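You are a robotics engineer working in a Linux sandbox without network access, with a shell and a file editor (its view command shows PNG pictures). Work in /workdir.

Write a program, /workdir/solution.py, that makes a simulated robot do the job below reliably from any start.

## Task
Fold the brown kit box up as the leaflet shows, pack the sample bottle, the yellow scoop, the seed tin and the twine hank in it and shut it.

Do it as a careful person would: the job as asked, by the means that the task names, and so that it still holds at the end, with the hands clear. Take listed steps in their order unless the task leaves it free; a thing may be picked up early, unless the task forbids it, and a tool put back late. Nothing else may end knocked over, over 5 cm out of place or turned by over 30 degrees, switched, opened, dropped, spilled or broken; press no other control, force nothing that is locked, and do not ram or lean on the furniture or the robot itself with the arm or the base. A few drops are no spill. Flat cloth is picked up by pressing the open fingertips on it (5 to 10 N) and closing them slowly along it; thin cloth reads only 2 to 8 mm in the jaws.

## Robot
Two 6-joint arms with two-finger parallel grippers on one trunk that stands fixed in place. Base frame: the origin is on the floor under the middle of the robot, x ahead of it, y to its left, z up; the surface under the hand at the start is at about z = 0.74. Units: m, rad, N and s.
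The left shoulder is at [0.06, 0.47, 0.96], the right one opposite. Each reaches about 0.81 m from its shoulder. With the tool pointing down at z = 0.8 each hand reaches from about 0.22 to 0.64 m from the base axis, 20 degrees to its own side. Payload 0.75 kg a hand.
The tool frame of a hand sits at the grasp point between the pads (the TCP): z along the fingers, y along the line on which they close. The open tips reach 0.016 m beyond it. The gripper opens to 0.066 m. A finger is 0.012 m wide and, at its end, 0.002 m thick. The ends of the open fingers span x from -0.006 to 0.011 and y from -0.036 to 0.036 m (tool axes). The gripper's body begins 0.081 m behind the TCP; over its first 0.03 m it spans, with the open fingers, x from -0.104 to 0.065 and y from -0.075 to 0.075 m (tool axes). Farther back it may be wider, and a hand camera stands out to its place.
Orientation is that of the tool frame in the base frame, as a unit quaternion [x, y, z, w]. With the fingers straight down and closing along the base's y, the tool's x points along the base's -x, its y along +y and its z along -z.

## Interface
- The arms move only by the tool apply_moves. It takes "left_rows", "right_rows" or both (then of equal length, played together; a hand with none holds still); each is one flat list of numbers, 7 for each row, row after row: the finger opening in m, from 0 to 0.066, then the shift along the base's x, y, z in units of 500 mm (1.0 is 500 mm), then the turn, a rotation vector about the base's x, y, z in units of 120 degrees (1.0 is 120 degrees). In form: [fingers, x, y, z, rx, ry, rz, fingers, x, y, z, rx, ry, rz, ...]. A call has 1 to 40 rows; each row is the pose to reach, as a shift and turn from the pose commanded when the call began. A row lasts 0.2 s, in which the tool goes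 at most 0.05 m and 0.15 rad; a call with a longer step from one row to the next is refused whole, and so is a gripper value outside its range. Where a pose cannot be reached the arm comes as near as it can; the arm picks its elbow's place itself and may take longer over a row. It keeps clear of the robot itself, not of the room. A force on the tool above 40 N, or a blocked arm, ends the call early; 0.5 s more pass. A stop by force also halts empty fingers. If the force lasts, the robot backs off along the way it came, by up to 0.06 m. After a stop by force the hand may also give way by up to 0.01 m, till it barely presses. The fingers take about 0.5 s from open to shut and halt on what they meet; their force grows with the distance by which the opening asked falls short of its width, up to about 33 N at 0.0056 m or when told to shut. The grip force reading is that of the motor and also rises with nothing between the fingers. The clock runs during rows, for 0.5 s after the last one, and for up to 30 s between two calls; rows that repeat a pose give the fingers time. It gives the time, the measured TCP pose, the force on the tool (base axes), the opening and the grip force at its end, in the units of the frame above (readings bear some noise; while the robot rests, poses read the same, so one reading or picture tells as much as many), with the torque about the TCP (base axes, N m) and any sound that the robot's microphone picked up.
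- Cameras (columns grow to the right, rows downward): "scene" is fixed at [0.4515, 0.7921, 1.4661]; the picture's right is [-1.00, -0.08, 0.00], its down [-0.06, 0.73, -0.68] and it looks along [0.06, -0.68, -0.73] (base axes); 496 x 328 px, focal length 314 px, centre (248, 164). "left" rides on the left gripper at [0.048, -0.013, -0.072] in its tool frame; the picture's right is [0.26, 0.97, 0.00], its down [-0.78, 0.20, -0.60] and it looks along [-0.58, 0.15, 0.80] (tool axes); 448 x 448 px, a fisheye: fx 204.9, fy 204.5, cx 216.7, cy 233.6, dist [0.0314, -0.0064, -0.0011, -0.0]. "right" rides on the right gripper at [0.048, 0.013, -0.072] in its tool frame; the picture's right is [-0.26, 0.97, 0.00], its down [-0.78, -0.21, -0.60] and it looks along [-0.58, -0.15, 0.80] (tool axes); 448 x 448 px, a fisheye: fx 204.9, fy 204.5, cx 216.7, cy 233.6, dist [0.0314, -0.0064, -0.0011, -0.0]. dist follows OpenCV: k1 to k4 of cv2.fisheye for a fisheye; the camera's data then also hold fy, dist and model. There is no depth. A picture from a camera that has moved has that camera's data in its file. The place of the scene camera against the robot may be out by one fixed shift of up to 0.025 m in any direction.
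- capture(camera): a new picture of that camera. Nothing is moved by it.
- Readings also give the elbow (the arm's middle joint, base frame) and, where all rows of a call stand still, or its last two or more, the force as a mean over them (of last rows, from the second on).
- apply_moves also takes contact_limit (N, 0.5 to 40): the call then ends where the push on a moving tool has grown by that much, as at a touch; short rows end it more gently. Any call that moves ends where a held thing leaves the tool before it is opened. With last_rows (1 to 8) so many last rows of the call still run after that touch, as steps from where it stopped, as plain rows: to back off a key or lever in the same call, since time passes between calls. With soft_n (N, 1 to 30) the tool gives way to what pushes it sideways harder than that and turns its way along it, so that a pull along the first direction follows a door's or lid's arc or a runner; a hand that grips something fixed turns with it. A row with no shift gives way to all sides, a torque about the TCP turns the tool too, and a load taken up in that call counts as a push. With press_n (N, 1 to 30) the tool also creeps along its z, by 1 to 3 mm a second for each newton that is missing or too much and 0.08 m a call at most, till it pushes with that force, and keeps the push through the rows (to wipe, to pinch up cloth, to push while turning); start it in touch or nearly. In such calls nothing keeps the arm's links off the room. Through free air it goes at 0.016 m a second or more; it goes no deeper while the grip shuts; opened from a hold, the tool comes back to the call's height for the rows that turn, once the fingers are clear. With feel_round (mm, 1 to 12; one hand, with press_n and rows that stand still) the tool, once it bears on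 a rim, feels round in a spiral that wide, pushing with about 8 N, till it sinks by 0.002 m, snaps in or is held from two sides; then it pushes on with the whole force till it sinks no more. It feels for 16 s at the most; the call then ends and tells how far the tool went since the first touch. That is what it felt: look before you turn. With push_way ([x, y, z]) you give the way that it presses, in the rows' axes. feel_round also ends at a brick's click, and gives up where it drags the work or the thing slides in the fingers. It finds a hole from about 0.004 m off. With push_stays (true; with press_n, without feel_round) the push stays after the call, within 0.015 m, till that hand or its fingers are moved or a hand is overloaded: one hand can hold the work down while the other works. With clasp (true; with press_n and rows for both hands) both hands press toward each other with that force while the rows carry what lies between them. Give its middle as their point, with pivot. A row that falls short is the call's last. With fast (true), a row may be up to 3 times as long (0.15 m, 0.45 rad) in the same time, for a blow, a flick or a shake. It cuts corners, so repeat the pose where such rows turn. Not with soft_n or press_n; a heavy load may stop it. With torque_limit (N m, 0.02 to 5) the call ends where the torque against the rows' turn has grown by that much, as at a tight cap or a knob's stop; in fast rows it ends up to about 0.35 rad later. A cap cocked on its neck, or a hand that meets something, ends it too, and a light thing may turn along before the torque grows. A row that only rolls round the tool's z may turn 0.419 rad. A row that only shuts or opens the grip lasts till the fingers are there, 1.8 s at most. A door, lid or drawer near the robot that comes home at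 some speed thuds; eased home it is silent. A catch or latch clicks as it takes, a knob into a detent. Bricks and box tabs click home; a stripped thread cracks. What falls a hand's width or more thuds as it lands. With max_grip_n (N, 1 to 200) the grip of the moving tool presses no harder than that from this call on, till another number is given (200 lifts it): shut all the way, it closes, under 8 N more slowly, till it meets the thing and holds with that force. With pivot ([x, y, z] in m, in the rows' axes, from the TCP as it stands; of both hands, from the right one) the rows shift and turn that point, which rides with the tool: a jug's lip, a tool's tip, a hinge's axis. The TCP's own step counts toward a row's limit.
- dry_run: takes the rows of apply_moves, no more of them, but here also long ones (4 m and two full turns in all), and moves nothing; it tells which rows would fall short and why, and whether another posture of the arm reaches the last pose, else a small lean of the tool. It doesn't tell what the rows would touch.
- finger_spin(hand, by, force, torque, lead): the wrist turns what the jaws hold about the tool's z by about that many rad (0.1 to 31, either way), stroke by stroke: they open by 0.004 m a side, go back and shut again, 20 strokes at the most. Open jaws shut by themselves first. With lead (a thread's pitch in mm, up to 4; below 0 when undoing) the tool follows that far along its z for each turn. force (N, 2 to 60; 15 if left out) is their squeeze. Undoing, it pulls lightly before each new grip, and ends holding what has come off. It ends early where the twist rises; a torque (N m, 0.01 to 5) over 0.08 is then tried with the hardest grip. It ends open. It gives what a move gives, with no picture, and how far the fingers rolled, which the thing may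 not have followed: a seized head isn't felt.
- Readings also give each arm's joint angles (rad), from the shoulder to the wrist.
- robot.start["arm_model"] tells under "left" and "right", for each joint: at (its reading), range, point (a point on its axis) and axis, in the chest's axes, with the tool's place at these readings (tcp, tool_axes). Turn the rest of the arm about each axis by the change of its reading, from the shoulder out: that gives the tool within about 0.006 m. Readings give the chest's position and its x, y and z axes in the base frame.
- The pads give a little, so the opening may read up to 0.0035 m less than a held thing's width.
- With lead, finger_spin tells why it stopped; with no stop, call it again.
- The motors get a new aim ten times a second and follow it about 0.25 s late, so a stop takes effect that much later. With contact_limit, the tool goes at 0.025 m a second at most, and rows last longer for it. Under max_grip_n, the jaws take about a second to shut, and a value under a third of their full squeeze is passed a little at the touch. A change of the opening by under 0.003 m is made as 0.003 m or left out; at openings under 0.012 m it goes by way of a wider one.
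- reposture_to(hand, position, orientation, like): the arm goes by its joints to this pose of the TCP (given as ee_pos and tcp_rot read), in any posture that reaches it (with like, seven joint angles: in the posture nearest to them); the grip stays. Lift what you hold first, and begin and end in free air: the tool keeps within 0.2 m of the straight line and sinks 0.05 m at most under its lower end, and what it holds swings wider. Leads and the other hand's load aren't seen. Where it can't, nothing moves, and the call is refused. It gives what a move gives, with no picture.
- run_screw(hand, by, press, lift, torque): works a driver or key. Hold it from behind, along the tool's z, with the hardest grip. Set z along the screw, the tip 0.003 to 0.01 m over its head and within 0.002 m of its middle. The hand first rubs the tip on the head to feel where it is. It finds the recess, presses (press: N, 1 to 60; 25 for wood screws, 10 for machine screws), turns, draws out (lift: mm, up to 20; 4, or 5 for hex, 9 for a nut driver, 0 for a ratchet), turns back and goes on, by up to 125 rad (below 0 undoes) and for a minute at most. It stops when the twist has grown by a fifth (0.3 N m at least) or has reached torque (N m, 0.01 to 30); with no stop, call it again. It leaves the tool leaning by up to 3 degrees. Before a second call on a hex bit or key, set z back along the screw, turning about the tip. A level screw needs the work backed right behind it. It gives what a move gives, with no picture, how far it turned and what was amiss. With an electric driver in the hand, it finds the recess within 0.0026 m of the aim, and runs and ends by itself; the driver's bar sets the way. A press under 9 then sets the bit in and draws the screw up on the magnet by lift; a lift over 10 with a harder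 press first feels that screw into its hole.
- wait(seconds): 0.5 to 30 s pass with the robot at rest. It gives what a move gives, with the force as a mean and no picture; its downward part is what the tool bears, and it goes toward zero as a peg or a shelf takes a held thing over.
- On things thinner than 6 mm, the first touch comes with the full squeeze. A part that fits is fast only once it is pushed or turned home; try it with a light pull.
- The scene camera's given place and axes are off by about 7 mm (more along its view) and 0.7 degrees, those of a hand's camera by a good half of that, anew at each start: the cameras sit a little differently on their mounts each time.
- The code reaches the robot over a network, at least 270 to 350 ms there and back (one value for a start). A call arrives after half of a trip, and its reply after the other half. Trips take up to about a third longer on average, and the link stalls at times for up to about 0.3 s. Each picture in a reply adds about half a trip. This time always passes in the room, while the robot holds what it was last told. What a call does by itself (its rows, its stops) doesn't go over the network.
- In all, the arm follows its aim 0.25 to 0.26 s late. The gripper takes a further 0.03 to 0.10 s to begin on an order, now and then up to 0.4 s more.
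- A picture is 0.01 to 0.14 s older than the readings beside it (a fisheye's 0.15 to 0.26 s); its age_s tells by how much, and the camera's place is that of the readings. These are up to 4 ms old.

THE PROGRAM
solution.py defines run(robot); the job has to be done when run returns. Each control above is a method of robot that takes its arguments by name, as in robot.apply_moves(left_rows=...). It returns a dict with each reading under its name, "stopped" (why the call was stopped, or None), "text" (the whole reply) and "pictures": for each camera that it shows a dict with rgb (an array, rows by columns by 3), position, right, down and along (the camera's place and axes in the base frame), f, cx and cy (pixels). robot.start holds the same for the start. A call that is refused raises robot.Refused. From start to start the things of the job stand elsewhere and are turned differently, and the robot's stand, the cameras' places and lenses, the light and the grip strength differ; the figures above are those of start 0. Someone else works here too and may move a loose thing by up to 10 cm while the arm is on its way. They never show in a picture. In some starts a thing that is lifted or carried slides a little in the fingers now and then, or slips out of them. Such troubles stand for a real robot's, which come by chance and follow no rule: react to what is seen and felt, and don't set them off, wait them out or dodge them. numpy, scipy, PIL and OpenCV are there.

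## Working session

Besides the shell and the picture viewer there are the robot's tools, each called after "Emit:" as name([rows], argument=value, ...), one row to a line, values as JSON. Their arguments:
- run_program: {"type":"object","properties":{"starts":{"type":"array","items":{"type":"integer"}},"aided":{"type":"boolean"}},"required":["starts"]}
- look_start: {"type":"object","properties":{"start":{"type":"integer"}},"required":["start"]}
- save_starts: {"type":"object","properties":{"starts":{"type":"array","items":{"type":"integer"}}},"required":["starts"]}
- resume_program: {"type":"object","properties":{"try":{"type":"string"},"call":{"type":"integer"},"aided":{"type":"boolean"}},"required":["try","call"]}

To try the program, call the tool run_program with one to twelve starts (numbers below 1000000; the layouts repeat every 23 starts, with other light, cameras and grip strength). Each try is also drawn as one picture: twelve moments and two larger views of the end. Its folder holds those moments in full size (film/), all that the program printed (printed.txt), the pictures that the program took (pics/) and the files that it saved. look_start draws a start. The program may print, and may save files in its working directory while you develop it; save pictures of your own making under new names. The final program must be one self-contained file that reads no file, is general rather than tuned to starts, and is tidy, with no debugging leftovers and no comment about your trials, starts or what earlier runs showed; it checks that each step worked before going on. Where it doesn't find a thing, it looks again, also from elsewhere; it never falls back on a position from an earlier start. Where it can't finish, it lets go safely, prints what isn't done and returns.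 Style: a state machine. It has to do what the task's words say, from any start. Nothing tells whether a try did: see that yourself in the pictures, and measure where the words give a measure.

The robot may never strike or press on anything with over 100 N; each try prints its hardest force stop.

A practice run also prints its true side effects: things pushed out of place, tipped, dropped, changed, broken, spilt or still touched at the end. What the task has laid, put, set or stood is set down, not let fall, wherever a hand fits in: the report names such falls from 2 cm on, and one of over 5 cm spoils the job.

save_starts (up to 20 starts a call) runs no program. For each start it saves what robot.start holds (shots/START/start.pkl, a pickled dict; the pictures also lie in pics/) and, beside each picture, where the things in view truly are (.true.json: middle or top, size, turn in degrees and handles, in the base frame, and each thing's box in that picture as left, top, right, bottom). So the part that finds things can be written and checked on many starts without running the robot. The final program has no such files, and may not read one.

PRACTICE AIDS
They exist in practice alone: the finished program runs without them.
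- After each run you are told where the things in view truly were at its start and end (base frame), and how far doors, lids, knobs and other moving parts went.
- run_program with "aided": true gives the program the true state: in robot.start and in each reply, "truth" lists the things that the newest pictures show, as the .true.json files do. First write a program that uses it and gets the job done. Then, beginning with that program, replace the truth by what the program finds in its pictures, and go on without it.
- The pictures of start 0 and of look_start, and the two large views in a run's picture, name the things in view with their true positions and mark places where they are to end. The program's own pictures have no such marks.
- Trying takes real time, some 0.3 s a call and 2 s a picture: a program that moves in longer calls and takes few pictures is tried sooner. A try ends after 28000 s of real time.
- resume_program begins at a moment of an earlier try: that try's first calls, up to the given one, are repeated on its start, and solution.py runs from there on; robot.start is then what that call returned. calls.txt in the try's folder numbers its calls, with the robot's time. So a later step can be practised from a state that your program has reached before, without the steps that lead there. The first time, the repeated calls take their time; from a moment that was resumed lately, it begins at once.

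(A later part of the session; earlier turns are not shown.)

```bash
cd /workdir; cat src/a_core.py
```

```text
"""Folds the kit box as its leaflet shows, packs the four goods in it and shuts the lid.

The left hand folds while the right one holds the card down. Both hand cameras follow a jointed model of the box, and
every state of the job looks at its result before it hands over to the next.
Lengths are in mm and forces in N; creases, tilts and yaws are in degrees, joints in rad.
"""
import math
import re
from collections import Counter, namedtuple
from contextlib import suppress
from functools import cached_property
from itertools import product

import cv2
import numpy as np
from scipy.ndimage import gaussian_filter, map_coordinates
from scipy.optimize import least_squares
from scipy.spatial.transform import Rotation

TABLE = 740.0
UP = np.array([0.0, 0.0, 1.0])
DOWNWARD = np.diag([-1.0, 1.0, -1.0])
TIPS = np.array([4.7, 0.0, 16.0])  # midway between the fingertips, in the tool's axes
OPEN = 66.0
FULL_GRIP = 200


class Trouble(Exception):
    """A step could not be carried through: the hands are freed, and it is taken up again."""


class Stopped(Trouble):
    """The robot ended a move early."""


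class Lost(Trouble):
    """The picture does not agree with the model of the box."""


# ------------------------------------------------------------------------------------------------ geometry
def sin(degrees):
    return math.sin(math.radians(degrees))


def cos(degrees):
    return math.cos(math.radians(degrees))


def heading(degrees):
    return np.array([cos(degrees), sin(degrees)])


def bearing(v):
    return math.degrees(math.atan2(v[1], v[0]))


def wrap(degrees):
    return (degrees + 180) % 360 - 180


def spin(degrees):
    return np.exp(1j * np.radians(degrees))


def unit(v):
    return v / np.maximum(np.linalg.norm(v, axis=-1, keepdims=True), 1e-12)


def cross(a, b):
    return np.array([a[1] * b[2] - a[2] * b[1], a[2] * b[0] - a[0] * b[2], a[0] * b[1] - a[1] * b[0]])


def about_y(a):
    c, s = math.cos(a), math.sin(a)
    return np.array([[c, 0, s], [0, 1, 0], [-s, 0, c]])


def about_z(a):
    c, s = math.cos(a), math.sin(a)
    return np.array([[c, -s, 0], [s, c, 0], [0, 0, 1]])


def turned(vector):
    return cv2.Rodrigues(np.asarray(vector, float))[0]


def turn_between(R0, R1):
    return Rotation.from_matrix(R1 @ R0.T).as_rotvec()


def tool_axes(x, z):
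    return np.array([x, cross(z, x), z]).T


# ------------------------------------------------------------------------------------------------ the arms
Aim = namedtuple('Aim', 'p R grip rows load', defaults=(None, None, None, 1, None))
Aim.__doc__ = """A pose of the TCP to reach in at least so many rows, with the opening and the wrench to exert there."""
HOLD = Aim(rows=2)


def aim_at(point, R, on=TIPS, grip=None, rows=1, push=(0, 0, 0), through=None):
    """Brings the tool's point `on` to `point`; the push acts through that point, or through another of the tool."""
    lever = R @ (on if through is None else through)
    return Aim(point - R @ on, R, grip, rows, np.r_[push, cross(lever, push)])


class Arm:
    """Kinematics of one arm, and a model of its soft, sticking joints by which commands are corrected."""
    LOW = np.array([-3.054, -1.815, 0.035, -3.054, -1.832, -3.054])
    HIGH = np.array([3.054, 1.2217, 3.106, 3.054, 2.199, 3.054])
    STIFFNESS = np.array([105, 127, 225, 45, 88, 10]) * 1e3
    FRICTION = np.array([0.25, 2.32, 1.6, 0.09, 0.32, 0.03]) * 1e3
    PLAY = np.array([2.8, 18.6, 7, 2.7, 3.7, 3]) / 1e3
    ELBOW, FOREARM, HAND = np.array([59.6, 0, 300]), 300, 199.7

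    def __init__(self, rig, name):
        self.rig, self.name = rig, name
        self.side = 1 if name == 'right' else -1
        self.shoulder = np.array([60, -470.0 * self.side, 960])
        self.error = np.zeros(6)  # what the joints truly stand at, beyond their readings
        self.shift, self.twist = np.zeros(3), np.eye(3)  # and where the hand then still lies off
        self.offset = np.zeros(6)  # what the joints miss their aim by
        self.still = np.zeros(6)
        self.resync(self.gap)

    def forward(self, q):
        upper = about_z(self.side * q[0]) @ about_y(q[1])
        fore = upper @ about_y(q[2])
        R = fore @ about_z(self.side * q[3]) @ about_y(q[4]) @ about_z(self.side * q[5])
        return self.shoulder + upper @ self.ELBOW + fore[:, 2] * self.FOREARM + R[:, 2] * self.HAND, R

    def inverse(self, p, R, near=None):
        wrist = p - self.HAND * R[:, 2] - self.shoulder
        pan, r = math.atan2(wrist[1], wrist[0]), math.hypot(wrist[0], wrist[1])
        span, upper = math.hypot(r, wrist[2]), math.hypot(*self.ELBOW)
        c = (upper ** 2 + span ** 2 - self.FOREARM ** 2) / (2 * upper * span)
        if abs(c) > 1:
            return None
        lift = math.atan2(r, wrist[2]) - math.acos(c)
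        pitch = math.atan2(r - upper * math.sin(lift), wrist[2] - upper * math.cos(lift))
        lift -= math.atan2(self.ELBOW[0], self.ELBOW[2])
        M = (about_z(pan) @ about_y(pitch)).T @ R
        q = np.array([self.side * pan, lift, pitch - lift, self.side * math.atan2(M[1, 2], M[0, 2]),
                      math.acos(min(1, max(-1, M[2, 2]))), self.side * math.atan2(M[2, 1], -M[2, 0])])
        if near is None:
            return q
        flipped = q * [1, 1, 1, 1, -1, 1] + [0, 0, 0, math.pi, 0, math.pi]
        return min((near + (c - near + math.pi) % math.tau - math.pi for c in (q, flipped)),
                   key=lambda c: abs(c - near).sum())

    def jacobian(self, q):
        upper = about_z(self.side * q[0]) @ about_y(q[1])
        fore = upper @ about_y(q[2])
        wrist = fore @ about_z(self.side * q[3])
        z = (wrist @ about_y(q[4]))[:, 2]
        hand = z * self.HAND
        from_elbow = hand + fore[:, 2] * self.FOREARM
        whole = from_elbow + upper @ self.ELBOW
        axes = np.array([UP * self.side, upper[:, 1], upper[:, 1], self.side * fore[:, 2], wrist[:, 1], self.side * z])
        return np.r_[np.cross(axes, [whole, whole, from_elbow, hand, hand, hand]).T, axes.T]

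    def sag(self, q):
        upper, fore = math.sin(q[1]), math.sin(q[1] + q[2])
        return -1.4 * self.jacobian(q)[2] / self.STIFFNESS + [0, 0.017 * upper + 0.0133 * fore, 0.004 * fore, 0, 0, 0]

    @staticmethod
    def torque_bias(q):
        upper, fore = math.sin(q[1]), math.sin(q[1] + q[2])
        return np.array([0, -660 * upper - 550 * fore, -290 * fore, 0, 0, 0])

    def joints_for(self, aim, near=None):
        return self.inverse(aim.p - self.shift, self.twist.T @ aim.R, near)

    def margin(self, aims):
        """How far, in rad, the arm keeps from its limits and from a straight wrist or elbow along these aims."""
        q, least = None, 9
        for aim in aims:
            q = self.joints_for(aim, q)
            if q is None:
                return -9
            least = min(least, (self.HIGH - q).min(), (q - self.LOW).min(), q[4] - 0.22, q[2] - 0.76)
        return least

    def easiest(self, choices, path):
        """The choice whose path the arm can follow with the least turning."""
        def effort(choice):
            q = self.joints_for(path(choice)[0])
            return abs(q - self.q).max() + 0.7 * abs(q[5])
        choices = [choice for choice in choices if self.margin(path(choice)) > 0.05]
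        if not choices:
            raise Trouble(f'out of the {self.name} hand\'s reach')
        return min(choices, key=effort)

    def reading(self, name):
        return np.array(self.rig.reply[f'{self.name}_{name}'], float)

    @property
    def gap(self):
        return float(self.reading('gripper_width')) * 1000

    @property
    def squeeze(self):
        return float(self.reading('grasp_force'))

    def read_joints(self):
        q = self.reading('joint angles')[[0, 1, 3, 4, 5, 6]]
        return self.inverse(self.reading('ee_pos') * 1000, self.forward(q)[1], q)

    def placed(self, q):
        p, R = self.forward(q)
        return p + self.shift, self.twist @ R

    def pose(self):
        return self.placed(self.read_joints() + self.error)

    def fingertips(self):
        p, R = self.pose()
        return [p + R @ (TIPS + [0, sign * self.gap / 2, 0]) for sign in (-1, 1)]

    @property
    def force(self):
        return self.reading('contact_force')

    def correct(self, error, shift, twist):
        """Takes a new estimate of the readings' errors; the hand stays where it is."""
        self.q = self.q + error - self.error
        self.error, self.shift, self.twist = error, shift, twist
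        self.aim = Aim(*self.placed(self.q), *self.aim[2:])

    def resync(self, grip):
        """Works out the standing command from the readings, as is needed after a stop."""
        q, force = self.read_joints(), self.force
        moment = self.reading('moment') * 1000 - cross(self.HAND * self.forward(q)[1][:, 2], force)
        torque = self.jacobian(q).T @ np.r_[force, moment] + self.torque_bias(q)
        self.command = self.forward(q - self.sag(q) - torque / self.STIFFNESS)
        self.q, self.aim = q + self.error, Aim(*self.pose(), grip, 1, np.zeros(6))
        self.sliding, self.unsure = np.zeros(6), True

    def steps(self, aims, speed, turn):
        """Cuts a path into one aim for each row."""
        last, rows = self.aim, []
        for aim in aims:
            p, R = last.p if aim.p is None else aim.p, last.R if aim.R is None else aim.R
            grip = last.grip if aim.grip is None else min(max(aim.grip, 0), OPEN)
            load = aim.load if aim.load is not None else last.load * (aim.p is None)
            swing = turn_between(last.R, R)
            count = math.ceil(max(np.linalg.norm(p - last.p) / speed, np.linalg.norm(swing) / turn, aim.rows) - 1e-6)
            for f in np.arange(1, count + 1) / count:
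                rows.append(Aim(last.p + (p - last.p) * f, turned(swing * f) @ last.R,
                                last.grip + (grip - last.grip) * f, 1, last.load + (load - last.load) * f))
            last = rows[-1]
        return rows

    def solve(self, steps):
        q, path = self.q, []
        for step in steps:
            q = self.joints_for(step, q)
            if q is None or (q > self.HIGH).any() or (q < self.LOW).any() or abs(q[4]) < 0.18:
                raise Trouble(f'out of the {self.name} hand\'s reach')
            path.append(q)
        return path

    def commands(self, steps, path):
        """The poses to command so that the joints, with their sag, friction and load, come to rest on the path."""
        out = []
        for step, q in zip(steps, path):
            self.still = np.where(abs(q - self.q) < 0.0005, self.still + 1, 0)
            self.sliding = np.clip(self.sliding + (q - self.q) / 0.002, -1, 1)
            if np.linalg.norm(step.load[:3]) > 1:
                self.sliding = np.where(self.still > 1, self.sliding * 0.3, self.sliding)
            self.q, self.aim = q, step
            lead = self.PLAY * self.sliding + self.jacobian(q).T @ step.load / self.STIFFNESS
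            out.append((*self.forward(q - self.error - self.offset - self.sag(q) + lead), step.grip))
        return out

    def go(self, *aims, **options):
        self.rig.move({self: aims}, **options)

    def reposture(self, aim):
        """Goes to a pose by the joints, after which the standing command is known exactly."""
        q = self.joints_for(aim)
        if q is None:
            raise Trouble(f'out of the {self.name} hand\'s reach')
        p, R = self.forward(q - self.error - self.sag(q))
        self.rig.call('reposture_to', hand=self.name, position=(p / 1000).tolist(),
                      orientation=Rotation.from_matrix(R).as_quat().tolist(), like=np.insert(q, 2, 0).tolist())
        self.command, self.q, self.aim = (p, R), q, Aim(aim.p, aim.R, self.aim.grip, 1, np.zeros(6))
        self.sliding, self.offset, self.unsure = np.zeros(6), np.zeros(6), False

    def travel(self, aim, height):
        """Rises to the height at least, swings over by the joints and comes down on the aim."""
        start, end = (Aim(np.r_[a.p[:2], max(height, a.p[2])], a.R, grip) for a, grip in ((self.aim, None), (aim, aim.grip)))
        q0, q1 = self.joints_for(start, self.q), self.joints_for(end)
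        if q0 is None or q1 is None:
            raise Trouble(f'out of the {self.name} hand\'s reach')
        way = [start]
        if self.unsure:
            self.go(start, speed=45)
            self.reposture(end)
            way, start, q0 = [], end, q1
        for f in np.linspace(0, 1, int(abs(q1 - q0).max() / 0.3) + 2)[1:]:
            p, R = self.placed(q0 + (q1 - q0) * f)
            way.append(Aim(np.r_[p[:2], start.p[2] + (end.p[2] - start.p[2]) * f], R, aim.grip))
        self.go(*way, Aim(aim.p, aim.R, aim.grip), HOLD, speed=45, turn=0.14)
        self.offset += 0.35 * (self.read_joints() + self.error - self.q) - 0.15 * self.offset


class Rig:
    """The robot: plays paths on one arm or both, and keeps the last reply."""

    def __init__(self, robot):
        self.robot, self.reply = robot, robot.start
        self.left, self.right = Arm(self, 'left'), Arm(self, 'right')
        self.pin = None  # the aim with which the right hand holds the card down
        self.clicks = 0

    def call(self, tool, **arguments):
        try:
            self.reply = getattr(self.robot, tool)(**arguments)
        except self.robot.Refused as refusal:
            for arm in (self.left, self.right):
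                arm.resync(arm.aim.grip)
            raise Trouble(f'refused: {refusal}') from None
        self.clicks += sum(line.count('click') for line in self.reply['text'].splitlines() if 'heard' in line)

    @staticmethod
    def within_limits(starts, commands):
        """Adds rows wherever one of the arms would have to take too long a step."""
        rows = {arm: [] for arm in commands}
        for ends in zip(*commands.values()):
            moves = [(a[0], a[1], b[0] - a[0], turn_between(a[1], b[1]), b[2]) for a, b in zip(starts, ends)]
            count = math.ceil(max(max(np.linalg.norm(m[2]) / 48, np.linalg.norm(m[3]) / 0.145, 1) for m in moves))
            for arm, (p, R, shift, swing, grip) in zip(rows, moves):
                rows[arm] += [(p + shift * f, turned(swing * f) @ R, grip) for f in np.arange(1, count + 1) / count]
            starts = ends
        return rows

    def send(self, rows, options):
        """Plays as many of the rows as one call takes, and tells how many those were."""
        count = min(40, len(next(iter(rows.values()))))
        flat = {}
        for arm, own in rows.items():
            p0, R0 = arm.command
            flat[arm] = np.array([np.r_[grip / 1000, (p - p0) / 500, turn_between(R0, R) / math.radians(120)]
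                                  for p, R, grip in own[:count]])
            count = min([count, *np.flatnonzero(np.linalg.norm(flat[arm][:, 4:], axis=1) > 1.24)])
            flat[arm][:, 0] = flat[arm][:, 0].clip(0, OPEN / 1000)
        self.call('apply_moves', **{f'{arm.name}_rows': flat[arm][:count].ravel().tolist() for arm in rows}, **options)
        for arm, own in rows.items():
            arm.command = own[count - 1][:2]
        return count

    def move(self, paths, speed=24, turn=0.11, grip_n=None):
        """Plays a path of aims on each arm given; speed and turn are the most for one row."""
        steps = {arm: arm.steps(aims, speed, turn) for arm, aims in paths.items()}
        longest = max(map(len, steps.values()))
        steps = {arm: own + own[-1:] * (longest - len(own)) for arm, own in steps.items()}
        joints = {arm: arm.solve(own) for arm, own in steps.items()}
        rows = {arm: arm.commands(own, joints[arm]) for arm, own in steps.items()}
        options = {} if grip_n is None else {'max_grip_n': float(grip_n)}
        while len(next(iter(rows.values()))):
            rows = self.within_limits([arm.command for arm in rows], rows)
            done = self.send(rows, options)
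            if self.reply['stopped']:
                row = re.search(r'stopped in row (\d+)', self.reply['text'])
                slipped = row and 'held thing' in self.reply['text']
                for arm, own in rows.items():
                    planned = arm.q, arm.aim
                    arm.resync(arm.gap)
                    if slipped:
                        arm.q, arm.aim = planned
                if not slipped:
                    why = str(self.reply['stopped'])
                    self.press_again(paths)
                    raise Stopped(why)
                done = max(1, min(int(row.group(1)), len(own) - 1))
            rows = {arm: own[done:] for arm, own in rows.items()}

    def press_again(self, moved):
        """A stop also takes the push off the hand that stood still."""
        pin, self.pin = self.pin, None
        for arm in (self.left, self.right):
            if arm not in moved:
                arm.resync(arm.aim.grip)
        if pin and self.right not in moved:
            self.right.go(pin._replace(rows=3), HOLD)
            self.pin = pin
```

```bash
cd /workdir; cat src/c_cell.py src/g_job.py src/z_dev.py
```

```text
# ------------------------------------------------------------------------------------------------ the work place
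NEARBY, ANYWHERE = (24, 10, 4), (130, 50, 10)  # searches for the box: reach, turn and step
INNER, MIDDLE, OUTER = -1, 0, 1

# Where on the box the right hand holds it down, leaning by how much and reaching how far, and where the box then lies.
Hold = namedtuple('Hold', 'spot tilt reach centre yaw')
BY_FLAP, BY_RIDGE = Hold((0, 250, 3), 38, 712, 440 + 345j, 156), Hold((30, -63, 46), 44, 692, 380 + 205j, -16)


class Section:
    """The upright plane across a crease, in which the jaws close: u runs outward from the crease, and z up. The
    camera's side of the hand faces one way or the other along the crease; a tilt leans the hand's top inward."""

    def __init__(self, at, out, facing, centre, yaw):
        self.at, self.local_out, self.facing = at, out, facing
        self.place(centre, yaw)

    def place(self, centre, yaw):
        origin, out = centre + spin(yaw) * complex(*self.at), spin(yaw) * complex(*self.local_out)
        self.origin, self.out = np.array([origin.real, origin.imag, TABLE]), np.array([out.real, out.imag, 0])
        self.along = cross(UP, self.out) * self.facing

    def follow(self, box):
        self.place(box.centre, box.yaw)

    def aim(self, point, tilt, gap, tip=INNER, grip=None, down=0, inward=0, rows=1, bear=None):
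        """Puts a fingertip on the point (u, z) when the jaws are `gap` apart, and pushes with it, or with the point
        `bear` between the two tips."""
        R = tool_axes(self.along, self.out * sin(tilt) - UP * cos(tilt))
        on, through = (TIPS + [0, self.facing * side * gap / 2, 0] for side in (tip, tip if bear is None else bear))
        return aim_at(self.origin + self.out * point[0] + UP * point[1], R, on, gap if grip is None else grip, rows,
                      -UP * down - self.out * inward, through)

    def tips(self, arm):
        """Where the inner and the outer fingertip are."""
        return [np.array([(p - self.origin) @ self.out, p[2] - self.origin[2]]) for p in arm.fingertips()[::self.facing]]

    def tilt(self, arm):
        z = arm.pose()[1][:, 2]
        return bearing((-z[2], z @ self.out))


class Cell(Rig):
    """The robot together with what it knows of the things before it."""

    def __init__(self, robot):
        super().__init__(robot)
        self.box, self.board, self.mounts = Box(), None, {}

    def view(self, arm):
        view = View(arm, self.robot.capture(camera=arm.name)['pictures'][arm.name])
        if arm not in self.mounts:
            self.mounts[arm] = view.mount_error()
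        view.lever = view.lever + self.mounts[arm]
        return view

    def look(self, *arms, search=NEARBY, rocking=False):
        self.box.observe([self.view(arm) for arm in arms], search, rocking)
        for arm in arms:
            arm.correct(*self.box.errors(arm, self.box.x))

    def headroom(self):
        """The height at which a hand passes over the box."""
        return TABLE + max(85, self.box.rim()[:, 2].max() + 38)

    def clear_height(self, arm):
        """The same, but lower for a hand that is on the near side of the lid."""
        behind = self.box.local(arm.aim.p)[1] > 60 and arm is self.left
        return self.headroom() if behind else TABLE + 95

    def off_board(self, points):
        """How far points lie outside the goods board; under 0 on it."""
        local = (points - self.board.centre) / spin(self.board.yaw)
        return np.maximum(abs(local.real) - 125, abs(local.imag) - 95)

    def section(self, at, out, path):
        """The section of a crease, facing the way in which the left hand best follows a path on it."""
        return self.left.easiest([Section(at, out, facing, self.box.centre, self.box.yaw) for facing in (1, -1)], path)

    def approach(self, arm, aim):
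        """Goes to an aim that is worked out from the box's place, looks, and goes again if the box is elsewhere."""
        for _ in range(3):
            arm.travel(aim(), self.headroom())
            self.look(arm)
            if np.linalg.norm(aim().p - arm.aim.p) < 20:
                return
        raise Trouble('the box does not stay where it is')

    def lookout(self, arm, centre):
        """A pose high up, from which a hand's camera has a good view of a place."""
        way = centre - complex(*arm.shoulder[:2])
        spot = complex(*arm.shoulder[:2]) + way / abs(way) * np.clip(abs(way) - 40, 300, 480)
        height = max(930, self.headroom() if arm is self.left else 0)
        return Aim(np.array([spot.real, spot.imag, height]), about_z(np.angle(way)) @ DOWNWARD, OPEN)

    def overlook(self, arm, centre):
        aim = self.lookout(arm, centre)
        arm.travel(aim, aim.p[2])

    def take_over(self, arm):
        """Gets the other hand out of the way, if it is near the middle."""
        other = self.left if arm is self.right else self.right
        if other.aim.p[1] * -other.side < 290:
            self.park(other)

    def survey(self, search=ANYWHERE):
        """Finds the box from high above, from up to three places."""
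        box, left = self.box, self.left
        middle = box.centre + spin(box.yaw) * 40j
        for aside in (0, -50 + 80j, 40 - 70j):
            self.overlook(left, middle + aside)
            try:
                box.loosen([0, 1, 5], [8, 8, 4])
                return self.look(left, search=search)
            except Lost:
                for name in list(PANELS)[1:]:
                    if box[name] > 10 and box.loose[NUMBER[name]] and name != 'top' and name not in box.doubts:
                        box.loosen([6 + NUMBER[name]], 8)
        raise Lost('the box is not to be found')

    def park(self, arm):
        self.rise(arm)
        arm.reposture(Aim(np.array([330, -310 * arm.side, max(970, self.headroom() + 20)]), DOWNWARD))

    def rise(self, arm):
        """Lets go and lifts a hand clear; a slanting hand rights itself on the way as far as it has to."""
        if arm is self.right:
            self.pin = None
        p, R = arm.aim.p, arm.aim.R
        upright = turned(cross(R[:, 2], -UP) * 0.3) @ R
        back = unit((arm.shoulder - p) * [1, 1, 0])
        for way in ([Aim(p, R, min(OPEN, arm.gap + 22), 4), Aim(np.r_[p[:2], max(p[2], self.headroom())], R)],
                    [Aim(p + UP * 15, R, min(OPEN, arm.gap + 22), 3),
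                     Aim(np.r_[(p + back * 40)[:2], max(p[2], self.headroom())], upright)]):
            if arm.margin(way) > -0.06:
                with suppress(Trouble):
                    return arm.go(*way, HOLD, speed=16, grip_n=FULL_GRIP)
        arm.reposture(self.lookout(arm, complex(*p[:2])))

    # The right hand holds the card down, leaning toward its shoulder for reach.
    def slanted(self, point, tilt, down=0, up=0, rows=1):
        away = unit((point - self.right.shoulder) * [1, 1, 0])
        R = tool_axes(-away * cos(tilt) - UP * sin(tilt), away * sin(tilt) - UP * cos(tilt))
        return aim_at(point + UP * up, R, TIPS + [5.1, 0, 0], 30, rows, -UP * down)

    def hold_down(self, hold):
        if self.pin:
            return
        right, box, spot, tilt = self.right, self.box, hold.spot, hold.tilt
        self.bring(*self.station(hold))
        self.take_over(right)
        if right not in self.mounts:
            right.go(Aim(grip=OPEN))
            self.view(right)
        right.reposture(self.slanted(box.world(spot), tilt, up=70))
        right.go(self.slanted(box.world(spot), tilt, up=40), HOLD)
        self.look(right)
        point = box.world(spot)
        pin = self.slanted(point, tilt, down=13.5, rows=4)
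        right.go(self.slanted(point, tilt, up=40), self.slanted(point, tilt), pin, Aim(rows=3), speed=12)
        self.pin = pin
        if np.linalg.norm(right.pose()[0] - pin.p) > 16:
            self.let_go()
            raise Trouble('the right hand missed the card')

    def let_go(self):
        if self.pin:
            self.right.go(self.pin._replace(load=np.zeros(6)))
            self.park(self.right)

    # Moving the box to where the hands can work on it.
    def has_room(self, centres, yaws):
        rim = self.box.rim()[::2]
        points = centres[:, None] + spin(yaws)[:, None] * (rim[:, 0] + 1j * rim[:, 1])
        return ((points.real.max(1) < 660) & (points.real.min(1) > 200) & (points.imag.min(1) > 20)
                & (self.off_board(points).min(1) > 14))

    def drag(self, to):
        """Slides the flat blank under two fingertips."""
        left, box = self.left, self.box
        cut = self.section((0, 0), (1, 0), lambda cut: [cut.aim((0, 3), 0, 40, MIDDLE)])

        def touch(z, **how):
            cut.follow(box)
            return cut.aim((0, z), 0, 40, MIDDLE, **how)

        self.approach(left, lambda: touch(45))
        press, way = touch(3, down=6, rows=2), np.array([(to - box.centre).real, (to - box.centre).imag, 0])
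        left.go(touch(15), touch(3), press, press._replace(p=press.p + way + unit(way) * 8), HOLD, speed=16)
        left.go(Aim(press.p + way, press.R, rows=2), Aim(press.p + way + UP * 70, press.R, OPEN), HOLD)
        box.moved(to, box.yaw, 8)
        self.look(left)

    def sweep(self, to, yaw):
        """The places by which the box slides and turns to a new one, keeping off the board and the far side."""
        box, rim = self.box, self.box.rim()
        rim = rim[:, 0] + 1j * rim[:, 1]
        start, end = box.centre + spin(box.yaw) * 50j, to + spin(yaw) * 50j
        places = []
        for f in np.linspace(0, 1, max(3, int(abs(yaw - box.yaw) / 10), int(abs(to - box.centre) / 25)) + 1):
            turn = box.yaw + (yaw - box.yaw) * f
            centre = start + (end - start) * f - spin(turn) * 50j
            if 0 < f < 1:
                centre -= max(0, (centre + spin(turn) * rim).real.max() - 660)
                while self.off_board(centre + spin(turn) * rim).min() < 14:
                    centre += 5j
            places.append((centre, turn))
        return places

    def plan_carry(self, to, yaw):
        """The side wall to take the box by, as a function that gives the hand's aims, and the places on the way."""
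        places, plans = self.sweep(to, yaw), []
        deep = 20 if self.box.loose[NUMBER['front']] else 28
        for name, facing, lean in product(SIDES, (1, -1), (0.7, 0.2)):
            def hold(place, up, gap, rows=1, panel=PANELS[name], facing=facing, angle=self.box[name], lean=lean):
                cut = Section((panel.hinge[0], 25), panel.out, facing, *place)
                return cut.aim(heading(angle) * (deep + up) + [0, 1.5], (angle - 90) * lean, gap, MIDDLE, rows=rows)
            if self.box[name] > 60:
                path = [hold(places[0], 42, 0), *(hold(place, 0, 0) for place in places), hold(places[-1], 42, 0)]
                if min(aim.p[0] for aim in path) > 280 and self.left.margin(path) > 0.08:
                    rolls = [self.left.joints_for(aim)[5] for aim in (path[0], path[-1])]
                    plans.append((max(np.abs(rolls)) + 0.3 * abs(rolls[0] - self.left.q[5]) - lean, hold))
        return (min(plans, key=lambda plan: plan[0])[1], places) if plans else None

    def carry(self, hold, places):
        left, box = self.left, self.box
        self.approach(left, lambda: hold((box.centre, box.yaw), 42, 36))
        here = box.centre, box.yaw
        if abs(box.centre - places[0][0]) > 30:
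            raise Trouble('the box has been moved')
        left.go(hold(here, 0, 36), hold(here, 0, 0, 3), HOLD, speed=12)
        if not 0.5 < left.gap < 6:
            raise Trouble('the side wall is not in the jaws')
        box.moved(*places[-1], 6)
        left.go(hold(here, 0, 0, 2), *(hold(place, 0, 0) for place in places[1:]), Aim(rows=1),
                hold(places[-1], 0, 36, 3), hold(places[-1], 42, 36), HOLD, speed=22)
        self.look(left)

    def bring(self, to, yaw):
        """Slides the box to a place, turning it by way of another where the wrist cannot do it at once."""
        box = self.box
        for _ in range(4):
            turn = wrap(yaw - box.yaw)
            if abs(turn) < 6 and abs(box.centre - to) < 14:
                return
            self.let_go()
            turns = turn, turn - math.copysign(360, turn)
            stages = [(to, t) for t in turns] + [(complex(x, y), t / 2) for t in turns
                                                 for x in (440, 400, 480) for y in (360, 320, 400)]
            plan = next(filter(None, (self.plan_carry(centre, box.yaw + t) for centre, t in stages)), None)
            if plan is None:
                break
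            self.carry(*plan)
        raise Trouble('the box cannot be brought into place')

    def station(self, hold):
        """The free place nearest to a hold's own at which the right hand reaches its spot."""
        x, y, turn = (a.ravel() for a in np.meshgrid(np.arange(-30, 61, 10), np.arange(-20, 91, 5), np.arange(-15, 16, 5)))
        centres, yaws = hold.centre + x + 1j * y, hold.yaw + turn
        reach = abs(centres + spin(yaws) * complex(*hold.spot[:2]) - complex(*self.right.shoulder[:2]))
        cost = np.hypot(x, y) + 2 * abs(turn) + 4 * (reach - hold.reach).clip(0) + 1e3 * ~self.has_room(centres, yaws)
        return centres[cost.argmin()], yaws[cost.argmin()]


# ------------------------------------------------------------------------------------------------ the job
class Job:
    """A state machine. Each state looks whether its step is done; if so it names the next state, else it works at the
    step once more and names itself. After trouble the hands are freed, the box is found again and the state goes on."""
    PATIENCE = 22

    def __init__(self, robot):
        self.cell = Cell(robot)
        self.box, self.packer = self.cell.box, Packer(self.cell)
        self.visits, self.tries = Counter(), Counter()
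        self.clicks_before_roll = 0

    def lacking(self, names, limits):
        """Those of these creases that are not bent far enough; less is asked of one that has been worked more often."""
        return [name for name in names if self.box[name] < limits[min(self.tries[name], len(limits) - 1)]]

    def turn_ears(self, ears):
        """Works on the first ear that is not in yet, and tells whether there was one."""
        out = self.lacking(ears, (79, 79, 79, 70))
        if out:
            self.cell.hold_down(BY_FLAP)
            self.tries[out[0]] += 1
            turn_ear(self.cell, out[0])
        return bool(out)

    def find_things(self):
        """find the blank and the goods board"""
        cell = self.cell
        cell.right.reposture(Aim(np.array([330, -310.0, 970]), DOWNWARD))
        cell.left.reposture(Aim(np.array([400, 260.0, 950]), about_z(-0.4) @ DOWNWARD))
        cell.look(cell.left, search=(170, 180, 14))
        cell.board = find_board(cell)
        return self.raise_sides

    def raise_sides(self):
        """fold both sides up"""
        low = self.lacking(SIDES, (180, 83, 80, 78, 74))
        if not low:
            return self.turn_front_ears
        name = arrange(self.cell, [name for name in low if self.box[name] > 8] or low)
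        if self.box[name] < FOLDS[name].keep:
            Pinch(self.cell, name).fold_up()
        elif Pinch(self.cell, name).press_flat(33 + 4 * self.tries[name]):
            self.tries[name] += 1
        return self.raise_sides

    def turn_front_ears(self):
        """fold the front ears in"""
        return self.turn_front_ears if self.turn_ears(FRONT_EARS) else self.raise_front

    def raise_front(self):
        """fold the front wall up"""
        if self.box['front'] >= FOLDS['front'].keep:
            return self.roll_over
        self.cell.hold_down(BY_FLAP)
        creased = bend(self.box, 'inner') >= FOLDS['inner'].keep or self.box['front'] > 10
        Pinch(self.cell, 'front' if creased else 'inner').fold_up()
        return self.raise_front

    def roll_over(self):
        """roll the inner wall over the ears till its tabs click"""
        cell, box = self.cell, self.box
        if box['front'] > 76:
            if cell.clicks > self.clicks_before_roll or self.tries['ridge'] > 2:
                box.lock(LOCKED)
                return self.turn_back_ears
            self.tries['ridge'] += 1
            press_ridge(cell)
        elif box['front'] < FOLDS['front'].keep - 4:
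            return self.raise_front
        else:
            cell.hold_down(BY_FLAP)
            self.clicks_before_roll = cell.clicks
            RollOver(cell).roll()
        return self.roll_over

    def turn_back_ears(self):
        """fold the back ears in"""
        return self.turn_back_ears if self.turn_ears(BACK_EARS) else self.raise_wings

    def raise_wings(self):
        """fold the lid's wings up"""
        self.cell.let_go()
        low = self.lacking(WINGS, (85, 85, 84, 83, 82, 80, 78))
        if not low:
            return self.raise_flap
        name = arrange(self.cell, [name for name in low if self.box[name] > 8] or low)
        self.tries[name] += 1
        Pinch(self.cell, name).fold_up()
        return self.raise_wings

    def raise_flap(self):
        """fold the lid's flap up"""
        if self.box['flap'] >= FOLDS['flap'].keep:
            return self.raise_back
        self.cell.hold_down(BY_RIDGE)
        Pinch(self.cell, 'flap').fold_up()
        return self.raise_flap

    def raise_back(self):
        """fold the back wall up"""
        if self.box['back'] >= 24:
            self.cell.let_go()
            return self.pack
        self.cell.hold_down(BY_RIDGE)
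        raise_back(self.cell)
        return self.raise_back

    def pack(self):
        """pack the goods"""
        if len(self.packer.packed) == len(GOODS) and self.packer.all_in():
            return self.shut_lid
        self.packer.move_one()
        return self.pack

    def shut_lid(self):
        """shut the lid"""
        if slope(self.box) < 3:
            return None
        if slope(self.box) > 45:
            self.cell.hold_down(BY_RIDGE)
        Shutting(self.cell).shut()
        return self.shut_lid

    def recover(self, trouble):
        cell = self.cell
        for _ in range(3):
            try:
                cell.rise(cell.left)
                if isinstance(trouble, Lost) or not cell.pin:
                    cell.park(cell.right)
                return cell.survey()
            except Trouble as again:
                trouble = again

    def run(self):
        state = self.find_things
        while state:
            self.visits[state.__name__] += 1
            if self.visits[state.__name__] > self.PATIENCE:
                print(f'Not done: could not {state.__doc__}, nor what follows it.')
                break
            try:
                state = state()
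            except Trouble as trouble:
                self.recover(trouble)
        for arm in (self.cell.left, self.cell.right):
            try:
                self.cell.park(arm)
            except Trouble:
                print(f'The {arm.name} hand could not be parked.')


def run(robot):
    Job(robot).run()


# ---- dev shim
import pickle,sys,time,traceback
np.set_printoptions(precision=1,suppress=True,linewidth=200)
_O=open('out.txt','w');_D=open('det.txt','w');LOG=[];TRUE={};SAID={};OPT={}
def det(*a,**k): print(*a,file=_D,flush=True,**k)
def log(*a): det(*a);print(*a,file=_O,flush=True)
TR={'front':'front wall','top':'wall top','inner':'inner wall','back':'back wall','lid':'lid','flap':'lid flap',**{n:n.replace('wing','lid wing') for n in PANELS if ' ' in n}}
def short(k): return ''.join(w[0] for w in k.split()) if ' ' in k else {'front':'F','top':'T','inner':'I','back':'B','lid':'L'}.get(k,k)
def take(r):
    names=[t['name'] for t in r.get('truth') or []]
    for t in r.get('truth') or []: TRUE[t['name'].replace('brown kit box ','')]=t
    if 'brown kit box' not in names and 'brown kit box inside top' in names:
        t=TRUE['inside top'];y=np.radians(t['yaw']);TRUE['brown kit box']=dict(centre=[t['centre'][0]+0.0015*np.sin(y),t['centre'][1]-0.0015*np.cos(y),0],yaw=t['yaw'],tilt=t.get('tilt',0))
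class Tap:
    def __init__(s,r): s.r=r;s.n=0;s.start=r.start;s.Refused=r.Refused;take(r.start)
    def __getattr__(s,k):
        def f(**a):
            if CELL[0].reply['clock']>OPT.get('cap',1700): raise SystemError('time cap')
            s.n+=1;r=getattr(s.r,k)(**a);take(r);s.last=r
            for l in r['text'].split('\n'):
                if not l.startswith(('clock','left','right','chest','stops so')) and k!='capture': (det if 'held thing' in l else log)('  !',l[:90])
            return r
        return f
def who(): return next(f.name for f in traceback.extract_stack()[::-1] if f.name not in('who','go','move','_move','look','glance','_observe','observe','travel','approach','_w'))
_view=Cell.view
def _v(s,arm):
    v=_view(s,arm);v.rec=dict(cam=arm.name,pic=v.lens,last={k:x for k,x in s.reply.items() if k not in('pictures','truth','text')},truth=s.robot.last.get('truth'),tag=who(),mount=s.mounts[arm],n=s.robot.n);LOG.append(v.rec);return v
Cell.view=_v
_obs=Box.observe
def truth(): return {k:TRUE[w]['now'] for k,w in TR.items() if w in TRUE}
def _observe(s,views,search,rocking=False):
    rec=views[0].rec;rec.update(tag=who(),x0=s.x.copy(),P0=s.P.copy(),doubts=dict(s.doubts),search=search,rocking=rocking,count=len(views),seen={a.name:p for a,p in s.seen_from.items()});t0=time.process_time();msg=''
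    try: _obs(s,views,search,rocking)
    except Lost: msg='LOST';raise
    finally:
        rec['x']=s.x.copy();now=truth();b=TRUE.get('brown kit box');e=''
        if b:
            d=s.centre-complex(*b['centre'][:2])*1000;e=f"d{d.real:.0f},{d.imag:.0f},{wrap(s.yaw-b['yaw']):.0f} t{b['tilt']}"
        else: now={k:s[k] for k in TR}
        ch=[f'{short(k)}={a:.0f}'+(f'({s[k]-a:+.0f})' if abs(s[k]-a)>3.5 else '') for k,a in now.items() if abs(a-SAID.get(k,0))>2.5 or abs(s[k]-a)>6];SAID.update(now)
        det(f" #{len(LOG)-1} {rec['tag']} {msg} {s.centre.real:.0f},{s.centre.imag:.0f},{wrap(s.yaw):.0f} {e}",*ch,f'{time.process_time()-t0:.1f}s')
Box.observe=_observe
_mv=Rig.move
def _move(s,paths,**k):
    try: _mv(s,paths,**k)
    finally:
        for a in paths:
            if who() in OPT.get('quiet',()): continue
            tips=[s.box.local(p) for p in a.fingertips()];e=a.pose()[0]-a.aim.p
            det(f"   c{s.robot.n} {who()} {a.name[0]}",*[','.join(f'{x:.0f}' for x in t) for t in tips],f"e{np.linalg.norm(e):.0f} F{np.linalg.norm(a.reading('contact_force')):.0f}/{a.reading('contact_force')[2]:.0f} g{a.gap:.1f}/{a.aim.grip:.0f}/{a.squeeze:.0f}",*([f'{short(k)}={x:.0f}' for k,x in truth().items() if k in('back','lid','flap')]+[OPT['lid']()] if OPT.get('lid') else []))
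Rig.move=_move
def wrapped(owner,name):
    f=getattr(owner,name) if owner else globals()[name]
    def _w(*a,**k):
        c=CELL[0];t0=c.reply['clock'];n0=c.robot.n;before=dict(SAID);msg=''
        try: return f(*a,**k)
        except Trouble as t: msg=f'TROUBLE {t}'[:60];raise
        finally:
            what=getattr(a[0],'name','') or ' '.join(x for x in a[1:] if isinstance(x,str))
            if name in('fold_up','press_flat'): r=a[0].cut.origin-c.left.shoulder;what+=f' psi{abs(wrap(bearing(r)-bearing(a[0].cut.out))):.0f} r{np.hypot(*r[:2]):.0f}'
            if name in('squeeze','tuck','press','take_over'): before={k:x for k,x in before.items() if k not in('back','lid','flap')}
            if name=='put': msg+=inbox() if c.box.centre is not None and job_in_box(a) else ''
            if name=='squeeze': what+=f' {a[1]:.0f},{a[2]:.0f} p{a[0].push:.1f}'
            if name=='put': what+=' '+a[2].name[0]+str(tuple(a[3])).replace(' ','')
            if c.robot.n>n0 or msg: (det if name in('squeeze','hold_down','search') and not msg else log)(f"{name} {what} c{n0} t{t0:.0f}+{c.reply['clock']-t0:.0f}",*[f'{short(k)}={x:.0f}'+(f'({c.box[k]-x:+.0f})' if abs(c.box[k]-x)>3.5 else '') for k,x in SAID.items() if abs(x-before.get(k,0))>2.5],msg)
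    setattr(owner,name,_w) if owner else globals().__setitem__(name,_w)
for o,n in ((Pinch,'fold_up'),(Pinch,'press_flat'),(None,'turn_ear'),(RollOver,'roll'),(None,'press_ridge'),(Cell,'carry'),(Cell,'drag'),(Cell,'hold_down'),(Cell,'survey'),(Packer,'put'),(Packer,'search'),(None,'raise_back'),(Shutting,'push_over'),(Shutting,'take_over'),(Shutting,'squeeze'),(Shutting,'tuck'),(Shutting,'press')): wrapped(o,n)
_rec=Job.recover
def _recover(s,t): log('RECOVER',str(t)[:50]);_rec(s,t)
Job.recover=_recover
CELL=[]
def good_err(name,place):
    t=TRUE.get(name)
    if not t: return ''
    d=(place.centre-complex(*t['centre'][:2])*1000);return f"d{d.real:.0f},{d.imag:.0f},{wrap(place.yaw-t['yaw']):.0f} z{t['centre'][2]*1000:.0f} t{t.get('tilt')}"
_find=Thing.find
def _w(s,view,eye,near,reach,turn=180):
    l,p=_find(s,view,eye,near,reach,turn);name=next((n for n,g in GOODS.items() if g is s),'goods board')
    view.rec.setdefault('finds',[]).append((name,eye,tuple(near),reach,turn,l,tuple(p)));det(f" #{len(LOG)-1} {who()} {name[-6:]} {l:.2f} {p.centre.real:.0f},{p.centre.imag:.0f},{p.yaw:.0f},{p.floor:.0f} r{reach}",good_err(name,p));return l,p
Thing.find=_w
def inbox():
    b=TRUE.get('brown kit box');out=[]
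    for n in GOODS:
        if n in TRUE and b:
            t=TRUE[n];d=(complex(*t['centre'][:2])-complex(*b['centre'][:2]))*1000/spin(b['yaw']);out.append(f"{n[-4:]}:{d.real:.0f},{d.imag:.0f},{t['centre'][2]*1000-740:.0f},{wrap(2*(t['yaw']-b['yaw']))/2:.0f}")
    return ' '.join(out)
def job_in_box(a): return a[1] in a[0].places and a[0].places[a[1]].floor==TABLE+THICK
def setup(job): pass
def run(robot):
    job=Job(Tap(robot));CELL.append(job.cell)
    try: setup(job);job.run()
    except Exception: log(traceback.format_exc()[-700:])
    log('end',f"t{job.cell.reply['clock']:.0f}",*[f'{short(k)}={x:.0f}' for k,x in SAID.items() if abs(x)>3],inbox())
    pickle.dump(LOG,open('log.pkl','wb'))
```

```bash
cd /workdir; find runs -name 'log.pkl' | xargs ls -la | awk '{print $5/1e6, $9}' | tail -30; cat runs/069_start5/out.txt; cat runs/067_start2/out.txt
```

```text
6.56311 runs/045_start17/log.pkl
2.31574 runs/046_start17/log.pkl
22.3498 runs/048_start17/log.pkl
1.70838 runs/049_start12/log.pkl
15.0574 runs/050_start0/log.pkl
15.0574 runs/051_start0/log.pkl
16.8776 runs/052_start0/log.pkl
1.70863 runs/053_start0/log.pkl
3.52946 runs/055_start0/log.pkl
38.1343 runs/056_start0/log.pkl
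10.207 runs/057_start0/log.pkl
18.8808 runs/058_start0/log.pkl
19.4874 runs/059_start0/log.pkl
17.1743 runs/060_start0/log.pkl
20.9617 runs/061_start0/log.pkl
20.0933 runs/062_start0/log.pkl
11.0756 runs/063_start0/log.pkl
32.021 runs/064_start0/log.pkl
35.3173 runs/065_start0/log.pkl
30.8476 runs/066_start3/log.pkl
15.6697 runs/066_start9/log.pkl
39.4554 runs/067_start0/log.pkl
0.615965 runs/067_start17/log.pkl
0.616014 runs/067_start3/log.pkl
0.623645 runs/068_start0/log.pkl
0.623648 runs/068_start11/log.pkl
0.623649 runs/068_start13/log.pkl
0.623645 runs/068_start17/log.pkl
0.623694 runs/068_start3/log.pkl
0.623597 runs/068_start7/log.pkl
layout 5
  ! stopped in row 2 (left hand): the force on the tool passed its limit at 46 N (the readings
fold_up left side psi59 r419 c9 t20+20 TROUBLE stopped in row 2 (left hand): the force on the tool 
RECOVER stopped in row 2 (left hand): the force on the too
survey  c23 t46+5 ls=16(-16) 
fold_up left side psi62 r412 c27 t51+46 ls=73 
carry  c49 t97+12 
  ! stopped in row 4 (left hand): the force on the tool passed its limit at 40 N (the readings
press_flat left side psi86 r390 c54 t109+29 ls=84 lfe=-8 lbe=-8 
carry  c69 t138+16 
fold_up right side psi133 r379 c76 t155+44 rs=70 
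  ! stopped in row 4 (left hand): the force on the tool passed its limit at 40 N (the readings
press_flat right side psi134 r378 c97 t199+31 rs=83 rfe=-4 rbe=-4 
carry  c112 t230+17 
turn_ear right front ear c123 t256+25 rfe=86 
turn_ear left front ear c131 t281+23 lfe=86 
fold_up inner psi70 r431 c138 t304+83 
fold_up inner psi70 r431 c189 t387+85 
fold_up inner psi70 r431 c242 t472+86 
fold_up inner psi70 r431 c295 t558+86 
fold_up inner psi70 r431 c348 t644+85 
fold_up inner psi70 r432 c401 t730+85 
fold_up inner psi70 r430 c454 t815+85 
fold_up inner psi70 r429 c507 t900+89 
fold_up inner psi71 r432 c560 t988+85 
fold_up inner psi71 r432 c613 t1073+87 
fold_up inner psi71 r431 c666 t1160+86 
fold_up inner psi71 r432 c719 t1245+88 
fold_up inner psi71 r432 c772 t1333+68 
line 363, in move
    done = self.send(rows, options)
  File "solution.py", line 348, in send
    self.call('apply_moves', **{f'{arm.name}_rows': flat[arm][:count].ravel().tolist() for arm in rows}, **options)
    ~~~~~~~~~^^^^^^^^^^^^^^^^^^^^^^^^^^^^^^^^^^^^^^^^^^^^^^^^^^^^^^^^^^^^^^^^^^^^^^^^^^^^^^^^^^^^^^^^^^^^^^^^^^^^^^
  File "solution.py", line 319, in call
    self.reply = getattr(self.robot, tool)(**arguments)
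                 ~~~~~~~~~~~~~~~~~~~~~~~~~^^^^^^^^^^^^^
  File "solution.py", line 2267, in f
    if CELL[0].reply['clock']>OPT.get('cap',1700): raise SystemError('time cap')
                                                   ^^^^^^^^^^^^^^^^^^^^^^^^^^^^^
SystemError: time cap

end t1401 rs=83 rfe=86 rbe=-4 ls=84 lfe=86 lbe=-8 ttle:-163,417,19,16 coop:-265,386,19,16  tin:-179,500,19,16 hank:-284,469,19,16
drag  c4 t4+16 
fold_up left side psi127 r405 c9 t19+46 ls=39(+42) 
  ! stopped in row 2 (left hand): the force on the tool passed its limit at 46 N (the readings
press_flat left side psi126 r408 c32 t66+15 
fold_up left side psi128 r419 c41 t81+28 ls=74(+16) 
carry  c57 t109+15 
fold_up right side psi93 r457 c64 t124+109 rs=20 
fold_up right side psi95 r463 c122 t233+28 rs=36 
fold_up right side psi100 r459 c136 t261+26 rs=60 
carry  c149 t286+12 
  ! stopped in row 5 (left hand): the force on the tool passed its limit at 40 N (the readings
press_flat left side psi83 r502 c154 t298+26 ls=81 
  ! stopped in row 6 (left hand): the force on the tool passed its limit at 44 N (the readings
press_flat left side psi85 r501 c166 t324+30 ls=84 lfe=-9 lbe=-9 
carry  c180 t354+16 
fold_up right side psi88 r481 c187 t370+21 
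fold_up right side psi91 r483 c198 t391+22 rs=64 
press_flat right side psi92 r485 c209 t414+27 rs=83(+13) rbe=-4 rfe=-4 
carry  c221 t440+14 
hold_down  c226 t455+10 
turn_ear right front ear c232 t465+18 rfe=86 
turn_ear left front ear c239 t483+22 lfe=86 
fold_up inner psi67 r426 c246 t506+48 T=9(-12) I=34(+8) 
fold_up inner psi68 r430 c271 t554+22 I=44(+12) 
fold_up front psi75 r412 c283 t576+48 F=46 ls=82 
  ! heard: click, click
  ! stopped in row 4 (left hand): the force on the tool passed its limit at 40 N (the readings
roll  c305 t625+59 F=89(-7) T=81(-26) I=98(+16) rs=89 ls=89 lfe=90 rfe=103(-19) 
end t696 F=89 T=81 I=98 rs=89 rbe=-4 ls=89 lfe=90 lbe=-9 rfe=103
```

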